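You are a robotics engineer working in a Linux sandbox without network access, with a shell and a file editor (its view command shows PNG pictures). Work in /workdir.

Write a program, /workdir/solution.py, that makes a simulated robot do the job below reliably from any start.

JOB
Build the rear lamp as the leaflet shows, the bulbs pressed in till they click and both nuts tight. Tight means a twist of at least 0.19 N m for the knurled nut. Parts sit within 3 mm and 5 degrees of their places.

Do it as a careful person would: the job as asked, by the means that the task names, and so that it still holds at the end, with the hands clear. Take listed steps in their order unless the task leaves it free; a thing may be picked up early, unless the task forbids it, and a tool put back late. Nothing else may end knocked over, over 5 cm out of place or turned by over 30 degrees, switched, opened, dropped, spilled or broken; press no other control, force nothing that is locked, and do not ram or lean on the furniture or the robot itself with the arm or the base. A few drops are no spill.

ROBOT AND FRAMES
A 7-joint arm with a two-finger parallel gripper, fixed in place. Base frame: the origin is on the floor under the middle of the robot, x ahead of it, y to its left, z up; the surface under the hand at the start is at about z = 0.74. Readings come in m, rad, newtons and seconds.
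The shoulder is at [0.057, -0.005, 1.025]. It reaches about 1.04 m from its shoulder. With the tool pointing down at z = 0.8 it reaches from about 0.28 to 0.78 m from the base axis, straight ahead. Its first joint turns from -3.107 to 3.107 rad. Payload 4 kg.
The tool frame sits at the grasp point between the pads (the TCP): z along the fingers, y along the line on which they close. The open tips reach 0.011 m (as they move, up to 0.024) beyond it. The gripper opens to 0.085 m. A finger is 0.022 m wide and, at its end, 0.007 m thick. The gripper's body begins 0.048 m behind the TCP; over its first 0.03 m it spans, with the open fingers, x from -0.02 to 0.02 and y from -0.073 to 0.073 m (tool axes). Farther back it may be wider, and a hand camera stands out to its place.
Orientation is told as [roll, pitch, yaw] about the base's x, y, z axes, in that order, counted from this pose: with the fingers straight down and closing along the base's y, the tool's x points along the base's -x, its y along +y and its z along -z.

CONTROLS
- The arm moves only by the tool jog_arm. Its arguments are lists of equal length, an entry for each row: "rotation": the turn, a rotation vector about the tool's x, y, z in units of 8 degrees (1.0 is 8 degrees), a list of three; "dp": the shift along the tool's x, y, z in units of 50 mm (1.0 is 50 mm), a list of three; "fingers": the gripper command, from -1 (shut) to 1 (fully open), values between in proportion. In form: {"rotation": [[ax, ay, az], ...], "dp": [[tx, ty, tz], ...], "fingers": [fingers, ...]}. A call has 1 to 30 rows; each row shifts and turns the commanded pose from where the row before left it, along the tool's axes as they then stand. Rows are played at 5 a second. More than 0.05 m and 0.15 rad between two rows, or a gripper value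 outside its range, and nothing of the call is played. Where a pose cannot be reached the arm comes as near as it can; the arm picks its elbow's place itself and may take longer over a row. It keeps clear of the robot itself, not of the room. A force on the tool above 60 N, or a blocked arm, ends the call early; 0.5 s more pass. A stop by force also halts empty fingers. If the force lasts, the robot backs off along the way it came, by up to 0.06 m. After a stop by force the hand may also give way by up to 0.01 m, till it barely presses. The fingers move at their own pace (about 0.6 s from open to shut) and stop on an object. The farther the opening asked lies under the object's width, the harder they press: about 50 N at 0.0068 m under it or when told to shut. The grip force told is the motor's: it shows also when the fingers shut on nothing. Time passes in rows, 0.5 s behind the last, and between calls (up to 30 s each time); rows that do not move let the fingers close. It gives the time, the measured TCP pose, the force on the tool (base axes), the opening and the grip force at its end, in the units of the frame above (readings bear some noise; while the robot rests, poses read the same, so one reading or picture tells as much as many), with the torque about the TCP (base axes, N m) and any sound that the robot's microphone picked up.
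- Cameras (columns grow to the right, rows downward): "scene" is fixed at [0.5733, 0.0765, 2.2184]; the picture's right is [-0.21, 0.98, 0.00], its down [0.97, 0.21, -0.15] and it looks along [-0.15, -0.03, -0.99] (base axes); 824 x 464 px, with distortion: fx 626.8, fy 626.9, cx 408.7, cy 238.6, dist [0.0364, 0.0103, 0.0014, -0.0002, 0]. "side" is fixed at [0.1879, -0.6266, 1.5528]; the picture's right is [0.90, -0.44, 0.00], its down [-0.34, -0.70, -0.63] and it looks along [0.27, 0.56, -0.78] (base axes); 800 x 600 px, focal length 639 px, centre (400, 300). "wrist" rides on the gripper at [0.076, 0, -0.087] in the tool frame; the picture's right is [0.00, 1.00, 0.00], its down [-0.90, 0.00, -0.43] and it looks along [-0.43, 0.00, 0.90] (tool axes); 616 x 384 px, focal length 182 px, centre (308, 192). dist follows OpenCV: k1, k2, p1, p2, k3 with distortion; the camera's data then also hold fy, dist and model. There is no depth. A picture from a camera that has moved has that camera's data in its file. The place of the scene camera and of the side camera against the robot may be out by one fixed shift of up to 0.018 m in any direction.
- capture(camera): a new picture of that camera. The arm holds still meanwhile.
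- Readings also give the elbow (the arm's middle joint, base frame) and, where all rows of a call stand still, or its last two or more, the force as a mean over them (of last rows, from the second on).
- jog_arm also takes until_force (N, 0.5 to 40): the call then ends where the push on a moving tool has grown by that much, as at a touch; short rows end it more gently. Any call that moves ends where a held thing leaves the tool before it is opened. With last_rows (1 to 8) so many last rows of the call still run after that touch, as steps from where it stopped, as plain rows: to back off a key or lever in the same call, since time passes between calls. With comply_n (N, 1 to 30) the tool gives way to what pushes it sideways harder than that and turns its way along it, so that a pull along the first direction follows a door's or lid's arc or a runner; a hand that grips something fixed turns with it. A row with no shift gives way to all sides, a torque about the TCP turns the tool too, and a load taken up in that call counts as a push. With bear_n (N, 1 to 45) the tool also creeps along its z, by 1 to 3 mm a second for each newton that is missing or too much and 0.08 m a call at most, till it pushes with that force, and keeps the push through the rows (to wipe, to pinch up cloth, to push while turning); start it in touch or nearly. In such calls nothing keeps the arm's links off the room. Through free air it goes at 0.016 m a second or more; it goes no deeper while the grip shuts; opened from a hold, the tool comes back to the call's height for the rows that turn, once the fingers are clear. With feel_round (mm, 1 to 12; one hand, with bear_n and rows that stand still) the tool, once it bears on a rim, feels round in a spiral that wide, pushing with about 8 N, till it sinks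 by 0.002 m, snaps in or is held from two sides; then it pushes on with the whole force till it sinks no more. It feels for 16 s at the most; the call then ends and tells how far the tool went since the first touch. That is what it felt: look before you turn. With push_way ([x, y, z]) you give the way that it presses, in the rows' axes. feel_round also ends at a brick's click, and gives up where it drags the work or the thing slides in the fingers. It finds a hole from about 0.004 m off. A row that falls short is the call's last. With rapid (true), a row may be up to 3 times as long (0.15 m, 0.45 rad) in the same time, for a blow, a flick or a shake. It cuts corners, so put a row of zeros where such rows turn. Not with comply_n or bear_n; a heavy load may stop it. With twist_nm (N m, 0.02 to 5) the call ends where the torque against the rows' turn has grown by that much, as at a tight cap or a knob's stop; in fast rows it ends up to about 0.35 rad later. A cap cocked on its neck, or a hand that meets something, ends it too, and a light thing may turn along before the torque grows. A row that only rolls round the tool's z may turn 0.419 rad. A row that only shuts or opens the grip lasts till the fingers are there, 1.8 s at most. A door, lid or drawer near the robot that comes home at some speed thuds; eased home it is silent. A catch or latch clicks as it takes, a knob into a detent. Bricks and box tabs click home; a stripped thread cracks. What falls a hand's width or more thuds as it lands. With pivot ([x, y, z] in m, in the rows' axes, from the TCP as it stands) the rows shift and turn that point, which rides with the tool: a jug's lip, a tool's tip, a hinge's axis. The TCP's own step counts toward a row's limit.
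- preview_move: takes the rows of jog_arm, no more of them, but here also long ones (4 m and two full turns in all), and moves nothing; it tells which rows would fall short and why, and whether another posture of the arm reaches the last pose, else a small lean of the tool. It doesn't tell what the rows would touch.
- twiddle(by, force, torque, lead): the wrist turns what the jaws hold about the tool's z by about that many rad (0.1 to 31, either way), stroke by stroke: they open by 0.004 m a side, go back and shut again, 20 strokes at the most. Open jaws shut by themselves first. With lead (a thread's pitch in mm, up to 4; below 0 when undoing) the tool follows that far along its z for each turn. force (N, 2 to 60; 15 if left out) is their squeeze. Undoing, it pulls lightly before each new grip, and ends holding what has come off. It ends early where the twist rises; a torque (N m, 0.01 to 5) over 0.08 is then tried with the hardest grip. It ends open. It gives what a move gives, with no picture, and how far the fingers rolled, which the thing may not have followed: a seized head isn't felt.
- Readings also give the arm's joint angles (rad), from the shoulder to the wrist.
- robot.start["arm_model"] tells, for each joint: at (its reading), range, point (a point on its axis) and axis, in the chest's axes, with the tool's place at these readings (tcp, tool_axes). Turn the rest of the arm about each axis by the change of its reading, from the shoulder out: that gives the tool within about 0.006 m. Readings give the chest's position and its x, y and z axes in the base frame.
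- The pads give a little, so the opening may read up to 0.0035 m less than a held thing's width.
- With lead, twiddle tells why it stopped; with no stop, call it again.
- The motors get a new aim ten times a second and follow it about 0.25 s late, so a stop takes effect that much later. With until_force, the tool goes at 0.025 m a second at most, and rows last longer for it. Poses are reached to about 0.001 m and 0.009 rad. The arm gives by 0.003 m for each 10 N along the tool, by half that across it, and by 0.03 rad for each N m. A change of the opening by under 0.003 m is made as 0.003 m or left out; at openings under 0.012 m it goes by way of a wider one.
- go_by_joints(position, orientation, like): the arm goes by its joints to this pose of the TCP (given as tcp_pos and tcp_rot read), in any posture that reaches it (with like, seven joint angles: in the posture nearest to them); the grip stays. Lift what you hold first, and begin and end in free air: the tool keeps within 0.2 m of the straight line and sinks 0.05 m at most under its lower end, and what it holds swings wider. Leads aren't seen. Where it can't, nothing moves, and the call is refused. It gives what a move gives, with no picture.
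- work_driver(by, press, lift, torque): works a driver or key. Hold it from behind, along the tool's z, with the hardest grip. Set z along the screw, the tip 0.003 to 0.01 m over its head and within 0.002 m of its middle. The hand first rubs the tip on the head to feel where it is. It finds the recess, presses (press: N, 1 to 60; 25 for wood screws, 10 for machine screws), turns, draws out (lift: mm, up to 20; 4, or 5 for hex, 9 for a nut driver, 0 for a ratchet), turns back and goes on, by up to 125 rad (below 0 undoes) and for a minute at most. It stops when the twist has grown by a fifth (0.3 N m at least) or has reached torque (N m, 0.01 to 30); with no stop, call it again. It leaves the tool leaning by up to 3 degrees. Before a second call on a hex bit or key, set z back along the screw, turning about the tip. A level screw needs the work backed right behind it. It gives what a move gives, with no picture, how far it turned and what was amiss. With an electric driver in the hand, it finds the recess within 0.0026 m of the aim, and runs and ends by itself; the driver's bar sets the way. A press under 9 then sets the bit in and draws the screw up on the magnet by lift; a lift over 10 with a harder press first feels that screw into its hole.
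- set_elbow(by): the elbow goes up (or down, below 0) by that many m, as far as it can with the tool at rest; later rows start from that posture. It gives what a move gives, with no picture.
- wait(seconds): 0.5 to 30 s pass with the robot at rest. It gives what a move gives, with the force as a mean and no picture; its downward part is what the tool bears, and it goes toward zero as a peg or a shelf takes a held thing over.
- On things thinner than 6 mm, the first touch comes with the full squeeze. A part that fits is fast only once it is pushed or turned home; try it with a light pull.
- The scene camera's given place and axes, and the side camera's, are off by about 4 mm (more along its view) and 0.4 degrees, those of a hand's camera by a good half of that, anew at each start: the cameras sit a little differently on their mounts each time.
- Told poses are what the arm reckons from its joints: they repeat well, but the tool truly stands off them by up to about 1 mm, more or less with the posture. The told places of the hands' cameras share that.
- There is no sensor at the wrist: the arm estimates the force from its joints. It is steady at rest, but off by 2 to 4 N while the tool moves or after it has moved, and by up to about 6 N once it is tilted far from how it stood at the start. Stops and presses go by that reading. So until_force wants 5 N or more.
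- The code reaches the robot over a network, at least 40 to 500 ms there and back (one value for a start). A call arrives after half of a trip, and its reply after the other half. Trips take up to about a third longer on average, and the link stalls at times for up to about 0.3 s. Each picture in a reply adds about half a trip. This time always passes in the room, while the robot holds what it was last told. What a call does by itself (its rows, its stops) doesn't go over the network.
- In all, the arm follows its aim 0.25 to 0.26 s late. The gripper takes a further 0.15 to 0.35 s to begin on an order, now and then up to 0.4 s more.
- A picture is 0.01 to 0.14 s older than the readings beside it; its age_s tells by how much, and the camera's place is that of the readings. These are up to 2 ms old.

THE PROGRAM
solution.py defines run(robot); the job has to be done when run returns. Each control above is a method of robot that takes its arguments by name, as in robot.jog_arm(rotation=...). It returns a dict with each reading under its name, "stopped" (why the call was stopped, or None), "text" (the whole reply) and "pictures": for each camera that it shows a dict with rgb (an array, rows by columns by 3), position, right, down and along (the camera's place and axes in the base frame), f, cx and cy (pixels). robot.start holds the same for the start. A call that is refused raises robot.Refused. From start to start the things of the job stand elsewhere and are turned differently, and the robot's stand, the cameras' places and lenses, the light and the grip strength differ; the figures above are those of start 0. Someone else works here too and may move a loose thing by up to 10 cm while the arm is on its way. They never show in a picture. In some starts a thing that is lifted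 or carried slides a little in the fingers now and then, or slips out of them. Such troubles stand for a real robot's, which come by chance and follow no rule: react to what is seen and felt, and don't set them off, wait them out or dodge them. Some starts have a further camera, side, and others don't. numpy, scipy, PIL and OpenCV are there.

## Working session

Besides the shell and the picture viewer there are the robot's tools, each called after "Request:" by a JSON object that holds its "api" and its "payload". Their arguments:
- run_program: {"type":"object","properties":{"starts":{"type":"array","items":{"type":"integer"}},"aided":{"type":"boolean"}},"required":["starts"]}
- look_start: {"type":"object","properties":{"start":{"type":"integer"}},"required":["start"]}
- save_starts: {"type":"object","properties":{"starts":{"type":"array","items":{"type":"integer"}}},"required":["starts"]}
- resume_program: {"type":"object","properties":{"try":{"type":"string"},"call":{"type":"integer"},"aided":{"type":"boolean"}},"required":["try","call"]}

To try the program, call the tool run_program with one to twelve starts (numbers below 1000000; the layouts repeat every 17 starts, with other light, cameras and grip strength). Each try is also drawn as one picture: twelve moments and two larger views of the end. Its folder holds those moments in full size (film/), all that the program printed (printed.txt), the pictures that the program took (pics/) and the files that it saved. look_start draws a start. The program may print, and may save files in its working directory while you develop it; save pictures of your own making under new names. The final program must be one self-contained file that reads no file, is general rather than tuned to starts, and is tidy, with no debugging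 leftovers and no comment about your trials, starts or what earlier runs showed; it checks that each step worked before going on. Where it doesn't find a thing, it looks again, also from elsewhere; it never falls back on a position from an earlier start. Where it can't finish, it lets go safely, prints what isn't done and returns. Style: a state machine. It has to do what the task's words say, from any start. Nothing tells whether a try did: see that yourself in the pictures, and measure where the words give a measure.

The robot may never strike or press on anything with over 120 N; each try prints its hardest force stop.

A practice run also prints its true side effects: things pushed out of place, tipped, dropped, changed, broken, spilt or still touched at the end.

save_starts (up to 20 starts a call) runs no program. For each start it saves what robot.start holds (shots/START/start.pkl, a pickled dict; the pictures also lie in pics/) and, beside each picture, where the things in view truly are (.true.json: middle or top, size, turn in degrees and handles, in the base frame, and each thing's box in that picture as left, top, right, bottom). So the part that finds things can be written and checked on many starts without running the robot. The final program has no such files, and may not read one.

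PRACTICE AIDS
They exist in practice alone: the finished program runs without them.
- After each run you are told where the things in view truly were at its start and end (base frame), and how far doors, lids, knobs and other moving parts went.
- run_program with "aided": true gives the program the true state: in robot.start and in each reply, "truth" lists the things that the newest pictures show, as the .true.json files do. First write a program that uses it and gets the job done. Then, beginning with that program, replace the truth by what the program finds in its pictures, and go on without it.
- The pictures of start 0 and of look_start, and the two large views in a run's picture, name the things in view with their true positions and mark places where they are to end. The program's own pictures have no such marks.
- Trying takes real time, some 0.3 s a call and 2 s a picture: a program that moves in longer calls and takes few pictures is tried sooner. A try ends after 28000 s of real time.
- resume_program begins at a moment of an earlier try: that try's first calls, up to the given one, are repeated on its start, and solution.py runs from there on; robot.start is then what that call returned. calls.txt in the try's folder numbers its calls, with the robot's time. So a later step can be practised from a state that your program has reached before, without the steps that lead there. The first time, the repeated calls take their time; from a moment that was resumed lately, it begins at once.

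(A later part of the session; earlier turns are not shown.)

Request:
{"api": "run_program", "payload": {"starts": [305,131,132,133,134,135,136,137,138,139,140,141], "aided": true}}

```text
start 305: the program ran to its end; ended at 1768 s after 721 calls; force stops 0; side effects: none; picture: runs/059_start305/film.png
truly, at the start (base frame, m): lamp gasket middle [0.315, 0.581, 0.756], turned 47.0 degrees; lamp reflector middle [0.254, 0.636, 0.762], turned 45.0 degrees; amber lens middle [0.401, 0.302, 0.756], turned 5.0 degrees; red lens middle [0.681, 0.398, 0.756], turned 44.0 degrees; white lens middle [0.621, 0.49, 0.756], turned 131.0 degrees; lamp bezel middle [0.165, 0.697, 0.757], turned 46.0 degrees; lamp bulb middle [0.488, 0.185, 0.749], turned -116.0 degrees; lamp bulb middle [0.767, 0.062, 0.749], turned -102.0 degrees; lamp bulb middle [0.738, 0.241, 0.749], turned -17.0 degrees; knurled nut middle [0.658, 0.105, 0.748], turned -104.0 degrees; knurled nut middle [0.319, 0.348, 0.748], turned 119.0 degrees
truly, at the end (base frame, m): lamp gasket middle [0.487, 0.418, 0.774], turned 135.0 degrees; lamp reflector middle [0.488, 0.419, 0.784], turned 135.0 degrees; amber lens middle [0.443, 0.462, 0.802], turned 140.0 degrees; red lens middle [0.487, 0.419, 0.802], turned -44.0 degrees; white lens middle [0.532, 0.375, 0.802], turned 56.0 degrees; lamp bezel middle [0.488, 0.418, 0.793], turned 135.0 degrees; knurled nut middle [0.576, 0.329, 0.803], turned 44.0 degrees; knurled nut middle [0.399, 0.506, 0.806], turned -41.0 degrees
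slid@1; slid@2; slid@4; the lamp is built@11/721

start 131: the program ran to its end; ended at 1729 s after 661 calls; force stops 0; side effects: none; picture: runs/059_start131/film.png
truly, at the start (base frame, m): lamp gasket middle [0.438, 0.214, 0.756], turned 2.0 degrees; lamp reflector middle [0.48, 0.32, 0.762], turned 0.0 degrees; amber lens middle [0.425, -0.446, 0.756], turned -46.0 degrees; red lens middle [0.345, -0.337, 0.756], turned 150.0 degrees; white lens middle [0.361, -0.028, 0.756], turned -77.0 degrees; lamp bezel middle [0.461, 0.417, 0.757], turned -3.0 degrees; lamp bulb middle [0.655, -0.245, 0.749], turned -133.0 degrees; lamp bulb middle [0.743, -0.329, 0.749], turned -35.0 degrees; lamp bulb middle [0.367, -0.189, 0.749], turned 43.0 degrees; knurled nut middle [0.393, 0.042, 0.748], turned -77.0 degrees; knurled nut middle [0.688, -0.404, 0.748], turned -162.0 degrees
truly, at the end (base frame, m): lamp gasket middle [0.491, 0.0, 0.774], turned 90.0 degrees; lamp reflector middle [0.489, 0.0, 0.784], turned 90.0 degrees; amber lens middle [0.49, 0.062, 0.802], turned -137.0 degrees; red lens middle [0.49, 0.001, 0.802], turned -57.0 degrees; white lens middle [0.49, -0.061, 0.802], turned -167.0 degrees; lamp bezel middle [0.491, 0.0, 0.792], turned 90.0 degrees; knurled nut middle [0.49, 0.125, 0.803], turned 167.0 degrees; knurled nut middle [0.49, -0.125, 0.803], turned 85.0 degrees
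slid@3; slid@4; the lamp is built@11/661

start 132: the program ran to its end; ended at 1566 s after 614 calls; force stops 0; side effects: none; picture: runs/059_start132/film.png
truly, at the start (base frame, m): lamp gasket middle [0.539, 0.455, 0.756], turned 1.0 degrees; lamp reflector middle [0.53, 0.57, 0.762], turned 0.0 degrees; amber lens middle [0.636, -0.171, 0.756], turned -81.0 degrees; red lens middle [0.722, -0.053, 0.756], turned -42.0 degrees; white lens middle [0.819, -0.119, 0.756], turned -148.0 degrees; lamp bezel middle [0.509, 0.681, 0.757], turned 4.0 degrees; lamp bulb middle [0.408, -0.013, 0.749], turned -129.0 degrees; lamp bulb middle [0.435, 0.239, 0.749], turned 141.0 degrees; lamp bulb middle [0.423, 0.166, 0.749], turned 8.0 degrees; knurled nut middle [0.416, -0.123, 0.748], turned -158.0 degrees; knurled nut middle [0.435, 0.096, 0.748], turned -172.0 degrees
truly, at the end (base frame, m): lamp gasket middle [0.541, 0.249, 0.774], turned -90.0 degrees; lamp reflector middle [0.541, 0.249, 0.784], turned 90.0 degrees; amber lens middle [0.541, 0.311, 0.802], turned 128.0 degrees; red lens middle [0.541, 0.249, 0.802], turned -163.0 degrees; white lens middle [0.541, 0.187, 0.802], turned 93.0 degrees; lamp bezel middle [0.54, 0.249, 0.792], turned 90.0 degrees; knurled nut middle [0.54, 0.125, 0.803], turned 179.0 degrees; knurled nut middle [0.54, 0.375, 0.803], turned -50.0 degrees
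slid@2; the lamp is built@11/614

start 133: the program ran to its end; ended at 1373 s after 591 calls; force stops 0; side effects: none; picture: runs/059_start133/film.png
truly, at the start (base frame, m): lamp gasket middle [0.498, 0.214, 0.756], turned -5.0 degrees; lamp reflector middle [0.48, 0.32, 0.762], turned 0.0 degrees; amber lens middle [0.655, -0.263, 0.756], turned 37.0 degrees; red lens middle [0.561, -0.427, 0.756], turned -95.0 degrees; white lens middle [0.622, 0.092, 0.756], turned 4.0 degrees; lamp bezel middle [0.492, 0.438, 0.757], turned 4.0 degrees; lamp bulb middle [0.374, -0.3, 0.749], turned 125.0 degrees; lamp bulb middle [0.329, -0.37, 0.749], turned 73.0 degrees; lamp bulb middle [0.707, -0.397, 0.749], turned 51.0 degrees; knurled nut middle [0.623, -0.075, 0.748], turned -5.0 degrees; knurled nut middle [0.352, -0.462, 0.748], turned -61.0 degrees
truly, at the end (base frame, m): lamp gasket middle [0.489, -0.001, 0.774], turned -90.0 degrees; lamp reflector middle [0.489, 0.001, 0.784], turned 90.0 degrees; amber lens middle [0.49, 0.062, 0.802], turned 100.0 degrees; red lens middle [0.489, 0.001, 0.802], turned 174.0 degrees; white lens middle [0.489, -0.062, 0.802], turned -147.0 degrees; lamp bezel middle [0.49, 0.0, 0.792], turned -90.0 degrees; knurled nut middle [0.49, -0.125, 0.803], turned 171.0 degrees; knurled nut middle [0.49, 0.125, 0.803], turned -164.0 degrees
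slid@1; slid@2; slid@3; unseen@5; slid@7; slid@8; the lamp is built@11/591

start 134: the program ran to its end; ended at 1411 s after 611 calls; force stops 0; side effects: none; picture: runs/059_start134/film.png
truly, at the start (base frame, m): lamp gasket middle [0.202, 0.588, 0.756], turned 37.0 degrees; lamp reflector middle [0.148, 0.672, 0.762], turned 45.0 degrees; amber lens middle [0.471, 0.513, 0.756], turned -70.0 degrees; red lens middle [0.379, 0.284, 0.756], turned 131.0 degrees; white lens middle [0.791, 0.167, 0.756], turned 75.0 degrees; lamp bezel middle [0.091, 0.746, 0.757], turned 43.0 degrees; lamp bulb middle [0.59, 0.292, 0.749], turned -101.0 degrees; lamp bulb middle [0.542, 0.488, 0.749], turned 142.0 degrees; lamp bulb middle [0.707, 0.338, 0.749], turned 85.0 degrees; knurled nut middle [0.341, 0.387, 0.748], turned -169.0 degrees; knurled nut middle [0.439, 0.119, 0.748], turned -98.0 degrees
truly, at the end (base frame, m): lamp gasket middle [0.383, 0.452, 0.774], turned 135.0 degrees; lamp reflector middle [0.383, 0.452, 0.784], turned 135.0 degrees; amber lens middle [0.339, 0.497, 0.802], turned -115.0 degrees; red lens middle [0.383, 0.453, 0.802], turned -64.0 degrees; white lens middle [0.427, 0.409, 0.802], turned -149.0 degrees; lamp bezel middle [0.383, 0.452, 0.792], turned 135.0 degrees; knurled nut middle [0.47, 0.364, 0.803], turned 160.0 degrees; knurled nut middle [0.293, 0.541, 0.803], turned -26.0 degrees
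slid@2; slid@3; the lamp is built@11/611

start 135: the program ran to its end; ended at 1623 s after 773 calls; force stops 0; side effects: none; picture: runs/059_start135/film.png
truly, at the start (base frame, m): lamp gasket middle [0.315, 0.581, 0.756], turned 47.0 degrees; lamp reflector middle [0.254, 0.636, 0.762], turned 45.0 degrees; amber lens middle [0.401, 0.302, 0.756], turned 5.0 degrees; red lens middle [0.681, 0.398, 0.756], turned 44.0 degrees; white lens middle [0.621, 0.49, 0.756], turned 131.0 degrees; lamp bezel middle [0.165, 0.697, 0.757], turned 46.0 degrees; lamp bulb middle [0.488, 0.185, 0.749], turned -116.0 degrees; lamp bulb middle [0.767, 0.062, 0.749], turned -102.0 degrees; lamp bulb middle [0.738, 0.241, 0.749], turned -17.0 degrees; knurled nut middle [0.658, 0.105, 0.748], turned -104.0 degrees; knurled nut middle [0.319, 0.348, 0.748], turned 119.0 degrees
truly, at the end (base frame, m): lamp gasket middle [0.488, 0.418, 0.774], turned 135.0 degrees; lamp reflector middle [0.488, 0.419, 0.784], turned -45.0 degrees; amber lens middle [0.444, 0.462, 0.802], turned -40.0 degrees; red lens middle [0.487, 0.419, 0.802], turned -32.0 degrees; white lens middle [0.531, 0.374, 0.802], turned 56.0 degrees; lamp bezel middle [0.488, 0.419, 0.792], turned -45.0 degrees; knurled nut middle [0.399, 0.506, 0.803], turned 60.0 degrees; knurled nut middle [0.576, 0.329, 0.803], turned 71.0 degrees
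slid@1; slid@2; !the bulb is no longer where it was@3/354; slid@3; slid@4; slid@5; slid@6; the lamp is built@11/773

start 136: the program ran to its end; ended at 1550 s after 763 calls; force stops 0; side effects: none; picture: runs/059_start136/film.png
truly, at the start (base frame, m): lamp gasket middle [0.5, 0.256, 0.756], turned -2.0 degrees; lamp reflector middle [0.499, 0.361, 0.762], turned 9.0 degrees; amber lens middle [0.347, -0.193, 0.756], turned 124.0 degrees; red lens middle [0.375, -0.397, 0.756], turned 115.0 degrees; white lens middle [0.578, -0.36, 0.756], turned -82.0 degrees; lamp bezel middle [0.503, 0.481, 0.757], turned 1.0 degrees; lamp bulb middle [0.613, 0.122, 0.749], turned -168.0 degrees; lamp bulb middle [0.313, -0.045, 0.749], turned 82.0 degrees; lamp bulb middle [0.412, -0.112, 0.749], turned 144.0 degrees; knurled nut middle [0.616, -0.139, 0.748], turned -62.0 degrees; knurled nut middle [0.594, -0.25, 0.748], turned -117.0 degrees
truly, at the end (base frame, m): lamp gasket middle [0.491, 0.05, 0.774], turned -90.0 degrees; lamp reflector middle [0.491, 0.049, 0.784], turned 90.0 degrees; amber lens middle [0.491, 0.111, 0.802], turned -83.0 degrees; red lens middle [0.491, 0.049, 0.802], turned -156.0 degrees; white lens middle [0.491, -0.013, 0.802], turned 10.0 degrees; lamp bezel middle [0.491, 0.05, 0.792], turned 90.0 degrees; knurled nut middle [0.49, 0.175, 0.803], turned 118.0 degrees; knurled nut middle [0.49, -0.075, 0.803], turned -34.0 degrees
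slid@0; slid@1; slid@2; slid@3; slid@4; slid@5; slid@8; the lamp is built@11/763

start 137: the program ran to its end; ended at 1417 s after 586 calls; force stops 0; side effects: none; picture: runs/059_start137/film.png
truly, at the start (base frame, m): lamp gasket middle [0.283, 0.537, 0.756], turned 45.0 degrees; lamp reflector middle [0.262, 0.614, 0.762], turned -131.0 degrees; amber lens middle [0.573, 0.486, 0.756], turned 129.0 degrees; red lens middle [0.814, 0.231, 0.756], turned 56.0 degrees; white lens middle [0.504, 0.535, 0.756], turned -2.0 degrees; lamp bezel middle [0.134, 0.673, 0.757], turned 43.0 degrees; lamp bulb middle [0.554, 0.177, 0.749], turned 78.0 degrees; lamp bulb middle [0.655, 0.343, 0.749], turned 10.0 degrees; lamp bulb middle [0.839, 0.391, 0.749], turned -71.0 degrees; knurled nut middle [0.637, 0.265, 0.748], turned -32.0 degrees; knurled nut middle [0.41, 0.252, 0.748], turned -34.0 degrees
truly, at the end (base frame, m): lamp gasket middle [0.452, 0.382, 0.774], turned 135.0 degrees; lamp reflector middle [0.452, 0.383, 0.784], turned 135.0 degrees; amber lens middle [0.409, 0.426, 0.802], turned -114.0 degrees; red lens middle [0.453, 0.383, 0.802], turned 11.0 degrees; white lens middle [0.497, 0.339, 0.802], turned -48.0 degrees; lamp bezel middle [0.453, 0.382, 0.792], turned 135.0 degrees; knurled nut middle [0.364, 0.47, 0.803], turned -134.0 degrees; knurled nut middle [0.541, 0.293, 0.803], turned 38.0 degrees
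slid@3; slid@8; the lamp is built@11/586

start 138: the program ran to its end; ended at 1470 s after 642 calls; force stops 0; side effects: none; picture: runs/059_start138/film.png
truly, at the start (base frame, m): lamp gasket middle [0.311, 0.617, 0.756], turned 47.0 degrees; lamp reflector middle [0.219, 0.672, 0.762], turned 45.0 degrees; amber lens middle [0.755, 0.345, 0.756], turned -59.0 degrees; red lens middle [0.629, 0.49, 0.756], turned -91.0 degrees; white lens middle [0.322, 0.418, 0.756], turned 150.0 degrees; lamp bezel middle [0.144, 0.74, 0.757], turned 36.0 degrees; lamp bulb middle [0.46, 0.209, 0.749], turned 90.0 degrees; lamp bulb middle [0.577, 0.212, 0.749], turned 168.0 degrees; lamp bulb middle [0.435, 0.333, 0.749], turned -132.0 degrees; knurled nut middle [0.561, 0.136, 0.748], turned 143.0 degrees; knurled nut middle [0.635, 0.154, 0.748], turned 165.0 degrees
truly, at the end (base frame, m): lamp gasket middle [0.453, 0.453, 0.774], turned -45.0 degrees; lamp reflector middle [0.452, 0.453, 0.784], turned 135.0 degrees; amber lens middle [0.409, 0.497, 0.802], turned 81.0 degrees; red lens middle [0.452, 0.453, 0.802], turned 11.0 degrees; white lens middle [0.496, 0.41, 0.802], turned -76.0 degrees; lamp bezel middle [0.453, 0.453, 0.792], turned 135.0 degrees; knurled nut middle [0.364, 0.541, 0.803], turned -23.0 degrees; knurled nut middle [0.541, 0.364, 0.803], turned 150.0 degrees
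slid@3; the lamp is built@11/642

start 139: the program ran to its end; ended at 1454 s after 607 calls; force stops 0; side effects: none; picture: runs/059_start139/film.png
truly, at the start (base frame, m): lamp gasket middle [0.256, 0.565, 0.756], turned 38.0 degrees; lamp reflector middle [0.184, 0.636, 0.762], turned 45.0 degrees; amber lens middle [0.454, 0.555, 0.756], turned -44.0 degrees; red lens middle [0.587, 0.309, 0.756], turned -80.0 degrees; white lens middle [0.689, 0.39, 0.756], turned 139.0 degrees; lamp bezel middle [0.117, 0.685, 0.757], turned 46.0 degrees; lamp bulb middle [0.434, 0.262, 0.749], turned -131.0 degrees; lamp bulb middle [0.491, 0.499, 0.749], turned -130.0 degrees; lamp bulb middle [0.431, 0.171, 0.749], turned 175.0 degrees; knurled nut middle [0.539, 0.152, 0.748], turned 81.0 degrees; knurled nut middle [0.52, 0.203, 0.748], turned -32.0 degrees
truly, at the end (base frame, m): lamp gasket middle [0.417, 0.417, 0.774], turned -45.0 degrees; lamp reflector middle [0.417, 0.417, 0.784], turned -45.0 degrees; amber lens middle [0.374, 0.461, 0.802], turned -89.0 degrees; red lens middle [0.417, 0.417, 0.802], turned -65.0 degrees; white lens middle [0.461, 0.374, 0.802], turned 62.0 degrees; lamp bezel middle [0.417, 0.417, 0.792], turned 135.0 degrees; knurled nut middle [0.329, 0.506, 0.803], turned 6.0 degrees; knurled nut middle [0.505, 0.329, 0.803], turned 173.0 degrees
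slid@3; slid@4; slid@7; the lamp is built@11/607

start 140: the program ran to its end; ended at 1458 s after 577 calls; force stops 0; side effects: none; picture: runs/059_start140/film.png
truly, at the start (base frame, m): lamp gasket middle [0.243, 0.484, 0.756], turned 52.0 degrees; lamp reflector middle [0.035, 0.672, 0.748], turned 44.0 degrees; amber lens middle [0.621, -0.02, 0.756], turned -141.0 degrees; red lens middle [0.845, 0.223, 0.756], turned 174.0 degrees; white lens middle [0.384, 0.138, 0.756], turned -79.0 degrees; lamp bezel middle [0.164, 0.552, 0.757], turned 42.0 degrees; lamp bulb middle [0.733, 0.17, 0.749], turned 155.0 degrees; lamp bulb middle [0.605, 0.279, 0.749], turned 147.0 degrees; lamp bulb middle [0.579, 0.452, 0.749], turned 111.0 degrees; knurled nut middle [0.291, 0.326, 0.748], turned 143.0 degrees; knurled nut middle [0.494, -0.027, 0.748], turned -165.0 degrees
truly, at the end (base frame, m): lamp gasket middle [0.416, 0.347, 0.774], turned -45.0 degrees; lamp reflector middle [0.416, 0.347, 0.784], turned 135.0 degrees; amber lens middle [0.373, 0.39, 0.802], turned -57.0 degrees; red lens middle [0.416, 0.346, 0.802], turned 101.0 degrees; white lens middle [0.46, 0.303, 0.802], turned -124.0 degrees; lamp bezel middle [0.418, 0.347, 0.792], turned -45.0 degrees; knurled nut middle [0.329, 0.435, 0.803], turned 127.0 degrees; knurled nut middle [0.505, 0.258, 0.803], turned -131.0 degrees
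slid@0; the lamp is built@11/577

start 141: the program ran to its end; ended at 1408 s after 610 calls; force stops 0; side effects: none; picture: runs/059_start141/film.png
truly, at the start (base frame, m): lamp gasket middle [0.234, 0.634, 0.756], turned 42.0 degrees; lamp reflector middle [0.184, 0.707, 0.762], turned 45.0 degrees; amber lens middle [0.435, 0.26, 0.756], turned -30.0 degrees; red lens middle [0.823, 0.328, 0.756], turned -78.0 degrees; white lens middle [0.441, 0.604, 0.756], turned -10.0 degrees; lamp bezel middle [0.105, 0.808, 0.756], turned 50.0 degrees; lamp bulb middle [0.497, 0.293, 0.749], turned 8.0 degrees; lamp bulb middle [0.631, 0.449, 0.749], turned -133.0 degrees; lamp bulb middle [0.581, 0.188, 0.749], turned -15.0 degrees; knurled nut middle [0.535, 0.525, 0.748], turned -27.0 degrees; knurled nut middle [0.685, 0.284, 0.748], turned -33.0 degrees
truly, at the end (base frame, m): lamp gasket middle [0.417, 0.489, 0.774], turned 135.0 degrees; lamp reflector middle [0.417, 0.488, 0.784], turned 135.0 degrees; amber lens middle [0.373, 0.533, 0.802], turned 104.0 degrees; red lens middle [0.417, 0.489, 0.802], turned 27.0 degrees; white lens middle [0.461, 0.444, 0.802], turned 95.0 degrees; lamp bezel middle [0.418, 0.489, 0.792], turned 135.0 degrees; knurled nut middle [0.506, 0.4, 0.803], turned 121.0 degrees; knurled nut middle [0.329, 0.576, 0.803], turned 41.0 degrees
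slid@4; the lamp is built@11/610
```

```bash
cd /workdir && ls && cat lg.sh && cat build.sh && wc -l src/*.py
```

```text
__pycache__
build.sh
dev.py
drops.py
drops2.py
drops3.py
ed.py
exp
hooks.py
lg.sh
lib.py
mont.py
pics
resume.py
runs
shots
shots.py
solution.py
src
start0
stats.py
t1.py
t10.py
t11.py
t12.py
t13.py
t14.py
t15.py
t16.py
t17.py
t18.py
t19.py
t2.py
t20.py
t21.py
t22.py
t23.py
t24.py
t25.py
t26.py
t27.py
t28.py
t29.py
t3.py
t30.py
t31.py
t32.py
t33.py
t34.py
t35.py
t36.py
t37.py
t38.py
t39.py
t4.py
t40.py
t41.py
t42.py
t43.py
t44.py
t45.py
t46.py
t47.py
t48.py
t49.py
t5.py
t50.py
t51.py
t52.py
t53.py
t54.py
t55.py
t56.py
t57.py
t58.py
t59.py
t6.py
t60.py
t61.py
t62.py
t63.py
t64.py
t65.py
t66.py
t67.py
t68.py
t69.py
t7.py
t70.py
t71.py
t72.py
t73.py
t74.py
t75.py
t76.py
t8.py
t9.py
v
#!/bin/bash
# lg.sh RUN START STEP
awk -v s="step $3 " '/^\[/{f=index($0,s)>0} f' runs/$(printf %03d $1)_start$2/log.txt | grep -v "^      fit" | cut -c1-${4:-210}
#!/bin/bash
# build.sh extra... : concatenates src/*.py and the extra files into solution.py
cd /workdir; cat src/*.py "$@" > solution.py; python3 -m py_compile solution.py
    11 src/00_head.py
   105 src/10_geometry.py
   261 src/20_arm.py
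   204 src/30_view.py
   101 src/35_stencil.py
   456 src/40_parts.py
   223 src/50_bench.py
   154 src/55_hand.py
   559 src/60_job.py
  2074 total
```

```bash
cd /workdir && cat src/60_job.py
```

```text
# ---------------------------------------------------------------- the state machine

MOST_TROUBLES, MOST_TAKES, MOST_SEARCHES, MOST_FINDS = 20, 24, 4, 5
LOOKOUTS = (-0.35, 1.4)
RAILS_BEGIN = 0.22
NUDGES = 0.0008 * vec((0, 0), (-1, 0), (1, 0), (-0.5, 0.8), (0.5, -0.8), (-2, 0), (2, 0), (0.5, 0.8), (-0.5, -0.8),
                      (0, 1.8), (0, -1.8), (-3, 0), (3, 0))
THREAD, RUN_DOWN = 0.001, 0.0056
TORQUES, TIGHT = (0.4, 0.3, 0.25), 0.25


class Stuck(Trouble):
    """The job cannot be finished."""


class Job:
    """Each state is a method that does one thing, checks it and returns the next state.

    survey -> calibrate -> (for each part: find -> plan -> take -> bring -> insert -> check) -> tighten -> withdraw -> report.
    In place of check, a bulb goes through press (after a doubt, look_in_socket first), and a nut through gauge and run_down.
    A part that cannot be fitted as it lies first goes through drag or lay_down, and one that does not go on through
    draw_out. After a trouble, recover frees the hand and goes on at the state in resume.
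    """

    def __init__(self, robot):
        self.hand = Hand(robot)
        self.arm, self.bench, self.kin = self.hand.arm, self.hand.bench, self.hand.arm.kin
        self.resume = self.survey
        self.tight, self.seen_standing = False, False
        self.troubles, self.takes, self.searches, self.fittings = 0, 0, 0, 0
        self.survey_views, self.hints, self.finds, self.failed_grasps = [], [], [], []
        self.pose, self.view, self.choice, self.resting_place, self.lined_up, self.nut_height = [None] * 6
        self.to_check_again = [step for step in STEPS if isinstance(step[0], Lens)][:-1]

    @property
    def steps_left(self):
        return [step for step in STEPS if step not in self.bench.fitted]

    @property
    def part(self):
        return self.steps_left[0][0]

    @property
    def x(self):
        return self.steps_left[0][1]

    @property
    def verify(self):
        """The state that tells whether the part has got to its place."""
        return self.look_in_socket if self.part is BULB else self.gauge if self.part is NUT else self.check

    def run(self, state):
        while state:
            try:
                state = state()
            except (Trouble, ArithmeticError, LookupError, ValueError, cv2.error) as trouble:
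                state = self.after(state, trouble)

    def after(self, state, trouble):
        """The state that follows a trouble."""
        print(f"trouble: {trouble}")
        self.troubles += 1
        if state in (self.give_up, self.withdraw):
            return self.withdraw if state == self.give_up else self.report
        if isinstance(trouble, Slip):
            self.hints = [self.arm.pose.p] + [self.arm.pose.p + NEAR * heading(angle) for angle in FULL_TURN[::2]]
        return self.give_up if isinstance(trouble, Stuck) or self.troubles > MOST_TROUBLES else self.recover

    def count_try(self):
        self.takes += 1
        if self.takes > MOST_TAKES:
            raise Stuck(f"the {self.part.name} cannot be fitted")

    def begin_step(self):
        """Turns to the next part; the lenses lie loose, so the first ones are checked again before the bezel goes on."""
        self.troubles, self.takes, self.searches = 0, 0, 0
        self.hints, self.finds, self.failed_grasps = [], [], []
        self.resume = self.find if self.steps_left else self.tighten
        if self.steps_left and self.part is BEZEL and self.to_check_again:
            self.bench.fitted.remove(self.to_check_again.pop())
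            self.resume, self.hints = self.check, [self.bench.lamp((self.x, 0, 0))]
        return self.resume

    def end_step(self):
        self.bench.fitted.append((self.part, self.x))
        return self.begin_step

    # ------------------------------------------------------------ getting to know the bench

    def survey(self):
        """Finds the housing roughly, from two places of the arm."""
        self.arm.grip(LOOKING)
        self.hand.rise()
        here = self.hand.azimuth(self.arm.pose.p)
        self.survey_views = []
        for azimuth in sorted(LOOKOUTS, key=lambda angle: abs(angle - here)):
            self.arm.repose(self.hand.lookout(azimuth - 0.15 * (self.troubles % 4)))
            self.survey_views += [("wrist", self.hand.look()), *self.hand.look_round().items()]
        middle = flat(self.kin.shoulder) + UP * (TABLE + HOUSING_TOP)
        found = [spot for _, view in self.survey_views for spot in HOUSING_STENCIL.find([view], middle, 0.7)]
        if not found:
            raise Trouble("the housing is not in sight")
        lamp = max(found, key=lambda spot: spot[0])[1]
        amber_left = np.cross(lamp.p - middle, lamp.R[:, 0])[2] > 0
        self.bench.lamp = upright(lamp.p, lamp.yaw + (0 if amber_left else math.pi))
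        self.find_leaflet()
        return self.calibrate

    def find_leaflet(self):
        behind = self.bench.lamp.at_height(TABLE) @ upright((0, -0.25, 0), -math.pi / 2)
        yaws = behind.yaw + np.radians(np.arange(-40, 41, 4))
        found = [spot for _, view in self.survey_views for spot in LEAFLET_STENCIL.find([view], behind.p, 0.25, yaws)]
        if not found:
            raise Trouble("the leaflet is not in sight")
        self.bench.leaflet = max(found, key=lambda spot: spot[0])[1]

    def calibrate(self):
        """Measures the housing from close by, and with it how the cameras truly sit."""
        hand, lamp = self.hand, self.bench.lamp
        hand.mount = Mount()
        view = hand.look_at(lamp.p, 0.22)
        spots = view and HOUSING_STENCIL.find([view], lamp.p, 0.06, lamp.yaw + np.radians(np.arange(-10, 11, 2)))
        if not spots:
            raise Trouble("the housing is not where it seemed to be")
        lamp, views = spots[0][1], []
        for swivel, pitch, slant in ((0.0, 0.3, 0.6), (0.0, 0.0, 0.1), (math.pi / 2, 0.0, 0.1)):
            hand.go(hand.viewpoint(lamp.p, 0.17, lamp.yaw + math.pi / 2 + swivel, pitch, slant))
            views.append(hand.look())
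        hand.mount.true, lamp, fit = calibrate(views, hand.mount, lamp)
        if fit.share < 0.6:
            raise Trouble("the housing could not be measured")
        self.bench.lamp = lamp
        for name in hand.fixed:
            views = [view for camera, view in self.survey_views if camera == name]
            spots = [spot for view in views for spot in HOUSING_STENCIL.find([view], lamp.p, 0.04)]
            if spots:
                hand.fixed[name] += flat(lamp.p - max(spots, key=lambda spot: spot[0])[1].p)
            for view in views:
                view.camera = view.told.shifted(hand.fixed[name])
        self.find_leaflet()
        self.survey_views = []
        return self.begin_step

    # ------------------------------------------------------------ finding a part

    def spots(self, views, leniency):
        middle = self.bench.lamp.at_height(TABLE + self.part.plan_height).p
        found = [spot for view in views
                 for spot in self.part.stencil.find([view.masked(self.bench.hulls())], middle, 0.7, leniency=leniency)]
        return [spot.p for _, spot in sorted(found, key=lambda spot: -spot[0]) if norm(flat(spot.p - self.kin.shoulder)) < 1.05]

    def leads(self):
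        """Places where the part may be, likeliest first; each source is asked only when those before are used up."""
        hand, lamp = self.hand, self.bench.lamp
        yield from self.hints
        yield from self.spots(hand.look_round().values(), 1.5)[:2]
        for swivel in (1.0, -1.0):
            hand.travel(hand.lookout(hand.azimuth(lamp.p) + swivel))
            yield from self.spots([hand.look(), *hand.look_round().values()], 1.0)[:3]
        for y, along in ((0.13, np.arange(0.4, -0.7, -0.2)), (-0.12, np.arange(-0.6, 0.5, 0.2)), (0.0, np.arange(0.5, -0.6, -0.2))):
            yield from (lamp((x, y, 0)) for x in along)

    def sight(self, lead):
        """The part's pose from two close looks near a lead; it may lie anyhow, also on other things."""
        self.view = self.hand.look_at(flat(lead) + UP * (TABLE + 0.01))
        ready = self.view and locate(self.view.masked(self.bench.hulls()), self.part, lead)
        second = self.view and self.hand.look_from_beside()
        if not second:
            return ready
        credit = self.part.credit([self.view, second], ready) if ready else 0.0
        again = ready and seen_again(second, self.part, ready, 0.5)
        if credit == 1 and again and norm(again.p - ready.p) < 0.0025:
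            return ready
        return self.bench.locate_fallen([self.view, second], self.part, lead) or (ready if credit and self.troubles % 3 == 0 else None)

    def find(self):
        """Goes from lead to lead till the hand camera shows the part; a place that keeps failing waits for the next search."""
        self.resume = self.find
        self.arm.grip(LOOKING)
        visited = []
        for lead in self.leads():
            while not count_near(lead, visited) and count_near(lead, self.finds) < MOST_FINDS:
                visited.append(lead)
                self.pose = self.sight(lead)
                close = self.pose and norm(flat(self.pose.p - lead)) < (NEAR if self.searches % 2 else 0.05)
                if close and count_near(self.pose.p, self.finds) < MOST_FINDS:
                    self.hints = [self.pose.p]
                    if self.in_place(self.bench.lamp):
                        return self.verify if self.part in (BULB, NUT) else self.end_step
                    self.finds.append(self.pose.p)
                    return self.plan
                lead = self.pose.p if self.pose else lead
        self.finds, self.searches = [], self.searches + 1
        raise (Trouble if self.searches < MOST_SEARCHES else Stuck)(f"the {self.part.name} is not in sight")

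    # ------------------------------------------------------------ taking a part

    def fittings_for(self, held):
        """The ways to set the part on the lamp from this hold, as (ease, turn), best first."""
        found = []
        for yaw in self.part.seat_yaws(held):
            tool = self.bench.lamp @ upright((self.x, 0, self.part.entry), yaw) @ held.inv()
            if self.bench.headroom(tool(hand_points(0.04)), TABLE + CLUTTER, -0.01) > 0:
                found.append((self.kin.ease(tool) + 0.02 * self.kin.margin(self.kin.posture(tool)), yaw))
        return sorted((entry for entry in found if entry[0] > 0.1), reverse=True)

    def rated_grasps(self):
        """The grasps that the arm can make on the part as it lies, as (cost, number, direct), cheapest first."""
        rated = []
        for number, grasp in enumerate(self.part.grasps(self.pose)):
            cost = grasp.cost + self.bench.risk(grasp.tool, grasp.opening, grasp.width, [self.view])
            cost += 2 * sum(norm(tool.p - grasp.tool.p) + 0.05 * norm(tool.R - grasp.tool.R) < 0.015 for tool in self.failed_grasps)
            ease = min(self.kin.ease(grasp.tool.raised(by)) for by in (0.0, 0.06)) if cost < math.inf else -1
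            if ease > 0:
                direct = grasp.direct and bool(self.fittings_for(grasp.tool.inv() @ self.pose))
                rated.append((cost + 1 - ease + (0 if direct else 3), number, direct))
        return sorted(rated)

    def handy(self, pose, views=()):
        """Whether a part that lay like this could be taken with ease, and fitted or stood up from that hold."""
        return any(self.bench.risk(grasp.tool, grasp.opening, grasp.width, views) + grasp.cost * grasp.direct < 0.7
                   and self.kin.ease(grasp.tool) > 0.5 and (grasp.rights or self.fittings_for(grasp.tool.inv() @ pose))
                   for grasp in self.part.grasps(pose) if grasp.rights or grasp.direct and grasp.cost < 0.5)

    def place_on_rails(self):
        """Where a plate that lies too far out on the rails could be drawn to; None if it is not on them."""
        lamp, pose = self.bench.lamp, self.pose
        along = lamp.inv()(pose.p)[0]
        level = upright(pose.p, pose.yaw).at_height(TABLE + RAIL_TOP)
        places = [level.shifted(-distance * lamp.R[:, 0]) for distance in np.arange(0.06, along - RAILS_BEGIN, 0.02)]
        if not places or not TABLE + 0.003 < pose.p[2] < TABLE + RAIL_TOP + 0.003:
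            return None
        return next(filter(self.handy, places), places[-1])

    def place_off_jig(self):
        """Where a plate that lies against the lamp could be drawn to; None if it is clear of the jig, or on top of the lamp."""
        lamp, pose = self.bench.lamp, self.pose
        against = (abs(lamp.inv()(pose(self.part.body))) < JIG_BOARD.max(0) + (0.005, 0.005, 1)).all(1).any()
        away = unit(flat(pose.R[:, 1])) * np.sign(pose.R[:, 1] @ flat(pose.p - lamp.p))
        return pose.shifted(0.032 * away) if against and self.part.lowest(pose) < TABLE + 0.012 else None

    def bare_places(self, R, views):
        """Poses in which the part, turned like R and then about the vertical, lies on bare bench; nearest first."""
        middle = self.part.body.mean(0)
        shape = (self.part.body - middle) @ R.T
        around = np.vstack([(shape * (1, 1, 0) + 0.035 * heading(angle)) * scale for angle in FULL_TURN for scale in (0.5, 1.0)])
        spots = self.bench.lamp.at_height(TABLE)(box_corners(np.arange(-0.66, 0.5, 0.03), np.arange(-0.24, 0.125, 0.03), (0,)))
        spots = [spot for spot in spots if 0.3 < norm(flat(spot - self.kin.shoulder)) < 0.75]
        offered = []
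        for spot in sorted(spots, key=lambda spot: norm(spot - self.pose.p)):
            if all(norm(spot - other) > 0.05 for other in offered):
                for yaw in sorted(wrap(FULL_TURN), key=abs):
                    if np.max([view.tint_at("bench", upright(spot, yaw)(around)) for view in views], axis=0).min() > 0.5:
                        offered.append(spot)
                        yield upright(spot - UP * shape[:, 2].min(), yaw) @ Pose(-R @ middle, R)

    def place_on_bench(self, grasp, laying, views):
        """Where the part could be laid down from this grasp, to be taken better; None if nowhere."""
        R = laying(grasp.tool.R[:, 1]) @ self.pose.R
        hold = self.pose.inv() @ grasp.tool
        lowest_of_hand = (hold(hand_points(grasp.opening)) @ R[2]).min() - (self.part.body @ R[2]).min()
        second_best = None
        for place in self.bare_places(R, views) if lowest_of_hand > 0.008 else ():
            tool = place @ hold
            if self.kin.ease(tool) > 0.3 and self.bench.risk(tool, grasp.opening, grasp.width, views) < 1.0:
                if self.handy(self.part.lying(place), views):
                    return place
                second_best = second_best or place
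        return second_best if R[2, 2] > self.pose.R[2, 2] + 0.5 else None

    def plan(self):
        """Chooses the grasp; where none leads to the lamp, also a place to bring the part to for a better one."""
        self.count_try()
        others = [plate for plate in PLATES if self.part in PLATES and PLATES.index(plate) > PLATES.index(self.part)]
        self.bench.plates = list(filter(None, (locate(self.view, plate, self.pose.p, 0.16) for plate in others)))
        views, grasps = None, self.part.grasps(self.pose)
        for laying, (_, self.choice, direct) in itertools.product(self.part.layings(self.pose), self.rated_grasps()[:40]):
            grasp = grasps[self.choice]
            if direct:
                self.resting_place = None
                return self.take
            if grasp.width:
                views = views or [view.masked(self.bench.hulls()) for view in (self.view, *self.hand.look_round().values())]
            self.resting_place = self.place_on_bench(grasp, laying, views) if grasp.width else self.place_on_rails() or self.place_off_jig()
            if self.resting_place:
                return self.take if grasp.width else self.drag
        raise Trouble(f"no way to take the {self.part.name}")

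    def confirm(self):
        """Checks that the part is still where it was seen; returns the chosen grasp for its refined pose."""
        pose = seen_again(self.hand.look(), self.part, self.pose)
        if pose is None:
            raise Trouble(f"the {self.part.name} is no longer where it was")
        self.pose = pose
        return self.part.grasps(pose)[self.choice]

    def reach_for(self, short):
        """Lowers the fingers to the chosen grasp, or to within short of it."""
        hand, arm = self.hand, self.arm
        grasp = self.part.grasps(self.pose)[self.choice]
        top = max(TABLE + CLUTTER, self.pose(self.part.body)[:, 2].max())
        above = grasp.tool.raised(top + 0.012 - grasp.tool(finger_points(grasp.opening, grasp.opening))[:, 2].min())
        arm.opening = grasp.opening
        self.failed_grasps.append(grasp.tool)
        hand.go(above)
        grasp = self.confirm()
        arm.move(grasp.tool.at_height(above.p[2]))
        arm.feel(grasp.tool.p[2], 0.005, 7.0)
        for _ in range(2):
            if self.part in PLATES and grasp.width and short < arm.pose.p[2] - grasp.tool.p[2] < 0.016:
                hand.make_room()
                arm.move(grasp.tool.at_height(arm.aim.p[2]))
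                arm.feel(grasp.tool.p[2], 0.005, 7.0)
        if arm.pose.p[2] > grasp.tool.p[2] + short:
            raise Trouble(f"something is in the way at the {self.part.name}")

    def take(self):
        """Lowers the open fingers round the part, closes them and lifts it."""
        hand, arm = self.hand, self.arm
        self.reach_for(0.002)
        grasp = self.confirm()
        arm.settle(grasp.tool)
        hand.close(self.part, self.pose, grasp)
        if not arm.move(arm.aim.raised(0.03), 0.005, until_force=15.0):
            hand.set_down()
            raise Trouble(f"the {self.part.name} does not come free")
        self.failed_grasps.pop()
        self.fittings = 0
        return self.lay_down if self.resting_place else self.bring

    def drag(self):
        """Hooks the closed fingers into the plate's middle window and draws it; off the jig they follow it down."""
        arm, on_rails = self.arm, self.place_on_rails()
        self.reach_for(0.007 if on_rails else 0.016)
        way = flat(self.resting_place.p - self.pose.p)
        if on_rails:
            arm.move(arm.aim.shifted(way + 0.012 * unit(way) + 0.001 * UP), 0.005, until_force=20.0)
            arm.move(arm.aim.shifted(-0.008 * unit(way)), 0.004)
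        else:
            arm.move(arm.aim.shifted(way), 0.002, bear_n=7.0, push_way=(-UP @ arm.aim.R).tolist())
        arm.move(arm.pose.raised(0.06), 0.01)
        self.hints = [self.resting_place.p]
        return self.find

    def lay_down(self):
        """Sets the carried part on its resting place; a plate on edge is leant over, so that it sinks on its back."""
        hand, place = self.hand, self.resting_place
        if hand.edgewise:
            side = np.sign(place.R[2, 1])
            place = upright(flat(place.p), place.yaw) @ Pose((0, -0.02 * side, TABLE + PLATE_HALF[1]), turn([1.15 * side, 0, 0]))
        hand.go((place @ hand.held.inv()).raised(0.03))
        hand.set_down(0.022 if hand.edgewise else 0.008)
        self.hints = [self.resting_place.p]
        return self.find

    # ------------------------------------------------------------ fitting a part

    def bring(self):
        """Carries the part to the lamp and lines it up just above its place; each new go aims a little beside the last."""
        hand, arm, part = self.hand, self.arm, self.part
        ways = self.fittings_for(hand.held)
        if not ways or self.fittings >= len(NUDGES):
            raise Trouble(f"the {part.name} does not go on from this hold")
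        place = upright((self.x, 0, 0), ways[0][1])
        hover = place.raised(LAMP_TOP + 0.014)
        hand.go(self.bench.lamp @ hover.shifted(vec(0, part.aside, 0)) @ hand.held.inv())
        lamp = self.bench.lamp_in(hand.look_at_load())
        arm.move(lamp @ hover @ hand.held.inv())
        self.resume, self.hints = self.verify, [lamp(place.p)]
        nudge = turn(UP * arm.aim.yaw) @ vec(*NUDGES[self.fittings], 0)
        entry = (lamp @ place.raised(part.entry)).shifted(nudge)
        arm.move(entry @ hand.held.inv(), 0.005, until_force=7.0)
        if not isinstance(part, Turned):
            hand.look_at_load()
        arm.settle(entry @ hand.held.inv(), part.lever)
        self.fittings += 1
        return self.insert

    def heights(self):
        """How far the ends of the carried part's underside are above the housing's top."""
        return (self.bench.lamp.inv() @ self.arm.pose @ self.hand.held)(self.part.foot)[:, 2]

    def insert(self):
        """Lowers the part by feel, and lets it go if it gets deep enough."""
        hand, arm, part = self.hand, self.arm, self.part
        self.lined_up = arm.aim @ hand.held
        offset = arm.aim.p[2] - self.heights().max()
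        if arm.feel(offset + max(part.aim, part.entry - 0.01), 0.001) and part.aim < part.entry - 0.01:
            arm.feel(offset + part.aim, 0.003 if part.entry - part.aim > 0.02 else 0.001)
        if part is BULB and part.enough < self.heights().max() < SOCKET_TOP - 0.002:
            arm.feel(offset + part.aim, 0.001)
        if part in PLATES:
            hand.look_at_load()
        if self.heights().max() > part.enough:
            return self.draw_out
        hand.let_go()
        return self.press if part is BULB else self.verify

    def draw_out(self):
        """Levels the part and lifts it off for another go; a plate that stays jammed on a stud is set down again instead."""
        hand, arm, part = self.hand, self.arm, self.part
        for _ in range(2):
            arm.move(self.lined_up.raised(self.heights().max() - part.entry) @ hand.held.inv(), 0.003)
            arm.move(self.lined_up @ hand.held.inv(), 0.005)
            if part in PLATES:
                hand.look_at_load()
            lag = part.entry - self.heights().min()
            if lag < 0.006:
                return self.bring
            if lag > 0.015:
                break
        hand.set_down()
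        return self.verify

    def touch(self, top):
        """Lowers the closed finger tips on the part in its place; returns how much higher than top they met it."""
        hand, arm = self.hand, self.arm
        self.resume = self.verify
        home = self.bench.lamp((self.x, 0, top + tip_reach(0.0)))
        arm.opening = 0.0
        hand.go(hand.straight_down(home + UP * 0.022))
        arm.feel(home[2] - 0.011, 0.002)
        return arm.pose.p[2] - home[2]

    def look_in_socket(self):
        """Looks whether the bulb stands upright in its socket, so that it may be pressed."""
        place = self.bench.lamp @ Pose((self.x, 0, 0))
        view = self.hand.look_at(place(UP * CAP_TOP), 0.18)
        self.seen_standing = bool(view and BULB.stands(view, place))
        if not self.seen_standing:
            self.resume = self.find
            raise Trouble("the bulb does not stand in its socket")
        return self.press

    def press(self):
        """Pushes the bulb home with the closed finger tips, till it clicks or proves to be home already."""
        arm = self.arm
        seen, self.seen_standing, arm.heard = self.seen_standing, False, ""
        height = self.touch(BULB_TOP)
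        if not -0.004 < height < (SOCKET_TOP if seen else 0.005):
            raise Trouble("the bulb is not felt where it should be")
        arm.press(52.0)
        clicked = bool(arm.heard)
        arm.move(arm.aim.raised(0.04), 0.02)
        if not clicked and not (seen and height < 0.001):
            raise Trouble("the bulb did not click")
        return self.end_step

    def gauge(self):
        """Feels how high the nut stands on its stud."""
        self.nut_height = self.touch(NUT.seat + NUT_TOP)
        self.arm.move(self.arm.aim.raised(0.03), 0.02)
        if not -0.0022 < self.nut_height < 0.009:
            self.resume = self.find
            raise Trouble("the nut does not sit on its stud")
        return self.end_step if self.nut_height < 0.0022 else self.run_down

    def straddle(self, x, height):
        """Sets the open fingers round the nut on a stud, which stands that far above its seat."""
        hand, arm = self.hand, self.arm
        tool = hand.straight_down(self.bench.lamp((x, 0, NUT.seat + height + 0.006 + tip_reach(2 * NUT_R))))
        arm.opening = 2 * (NUT_R + NUT.gap)
        hand.go(tool.raised(0.035))
        arm.feel(tool.p[2], 0.005, 7.0)
        if arm.pose.p[2] > tool.p[2] + 0.003:
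            raise Trouble("something is in the way at a nut")
        arm.settle(tool)

    def screw(self, angle, torque):
        """Turns the nut between the fingers by up to that angle; returns the twist at which it stopped, else 0."""
        arm = self.arm
        while angle > 0.5:
            arm.call("twiddle", by=min(angle, 31.0), force=15, torque=torque, lead=1000 * THREAD)
            arm.opening = arm.width
            if arm.stopped:
                told = re.search(r"(\d+\.\d+) N m", arm.stopped)
                return float(told[1]) if told else torque if "rose to the torque" in arm.stopped else 0.0
            angle -= max(arm.reply["fingers rolled"], 1.0)
        return 0.0

    def run_down(self):
        """Runs the nut down to just above the bezel; drawn up alone, it would tip the bezel."""
        self.count_try()
        self.straddle(self.x, self.nut_height)
        self.screw(2 * math.pi * min(self.nut_height - 0.0007, RUN_DOWN) / THREAD, TIGHT)
        self.hand.let_go(0.004)
        return self.gauge

    def in_place(self, lamp):
        """Whether the part, as it was last seen, is in its place, or only needs pressing or screwing home."""
        off = (lamp @ Pose((self.x, 0, self.part.seat))).inv() @ self.pose
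        highest = 0.008 if self.part in (BULB, NUT) else 0.004
        return norm(flat(off.p)) < 0.003 and off.R[2, 2] > math.cos(0.06) and -0.004 < off.p[2] < highest

    def check(self):
        """Looks whether the part sits in its place, from up to three sides."""
        hand, part = self.hand, self.part
        for look in (hand.look, lambda: hand.look_at(self.bench.lamp((self.x, 0, part.seat)), 0.18), hand.look_from_beside):
            view = look()
            lamp = view and self.bench.lamp_in(view.masked([self.bench.lamp(part.body + (self.x, 0, part.seat))]))
            self.pose = view and seen_in_place(view, part, lamp @ Pose((self.x, 0, part.seat)))
            if self.pose and self.in_place(lamp):
                return self.end_step
            self.arm.grip(LOOKING)
        self.resume = self.find
        raise Trouble(f"the {part.name} is not in its place")

    def draw_up(self, x):
        """Turns a nut till the twist says that it is tight; returns how far the fingers rolled at the last."""
        self.straddle(x, 0.0)
        if not any(self.screw(14.0, torque) >= TIGHT for torque in TORQUES):
            raise Trouble("a nut does not get tight")
        rolled = self.arm.reply["fingers rolled"]
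        self.hand.let_go(0.004)
        return rolled

    def tighten(self):
        """Draws the nuts up in turn, then again, since each may ease the other."""
        for repeat in range(3):
            if max([self.draw_up(x) for x in STUDS[::-1]]) < 1.0 and repeat:
                break
        self.tight = True
        return self.withdraw

    # ------------------------------------------------------------ troubles and the end

    def free_hand(self):
        """Puts back what the hand carries, and lifts the fingers clear."""
        hand, arm = self.hand, self.arm
        if hand.carries:
            self.resume, self.resting_place = self.find, self.pose
            self.lay_down()
        elif arm.width > 0.002 and arm.reply["gripper_force"] > 4:
            hand.set_down()
        else:
            arm.move(arm.aim.raised(0.05), 0.02)

    def recover(self):
        self.free_hand()
        return self.resume

    def give_up(self):
        self.free_hand()
        return self.withdraw

    def withdraw(self):
        if self.hand.carries:
            self.hand.set_down()
        self.hand.rise()
        return self.report

    def report(self):
        left = [f"fit the {part.name}" for part, _ in self.steps_left] + ([] if self.tight else ["tighten the nuts"])
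        print("not done: " + ", ".join(left) if left else "the lamp is built")


def run(robot):
    job = Job(robot)
    job.run(job.survey)
```

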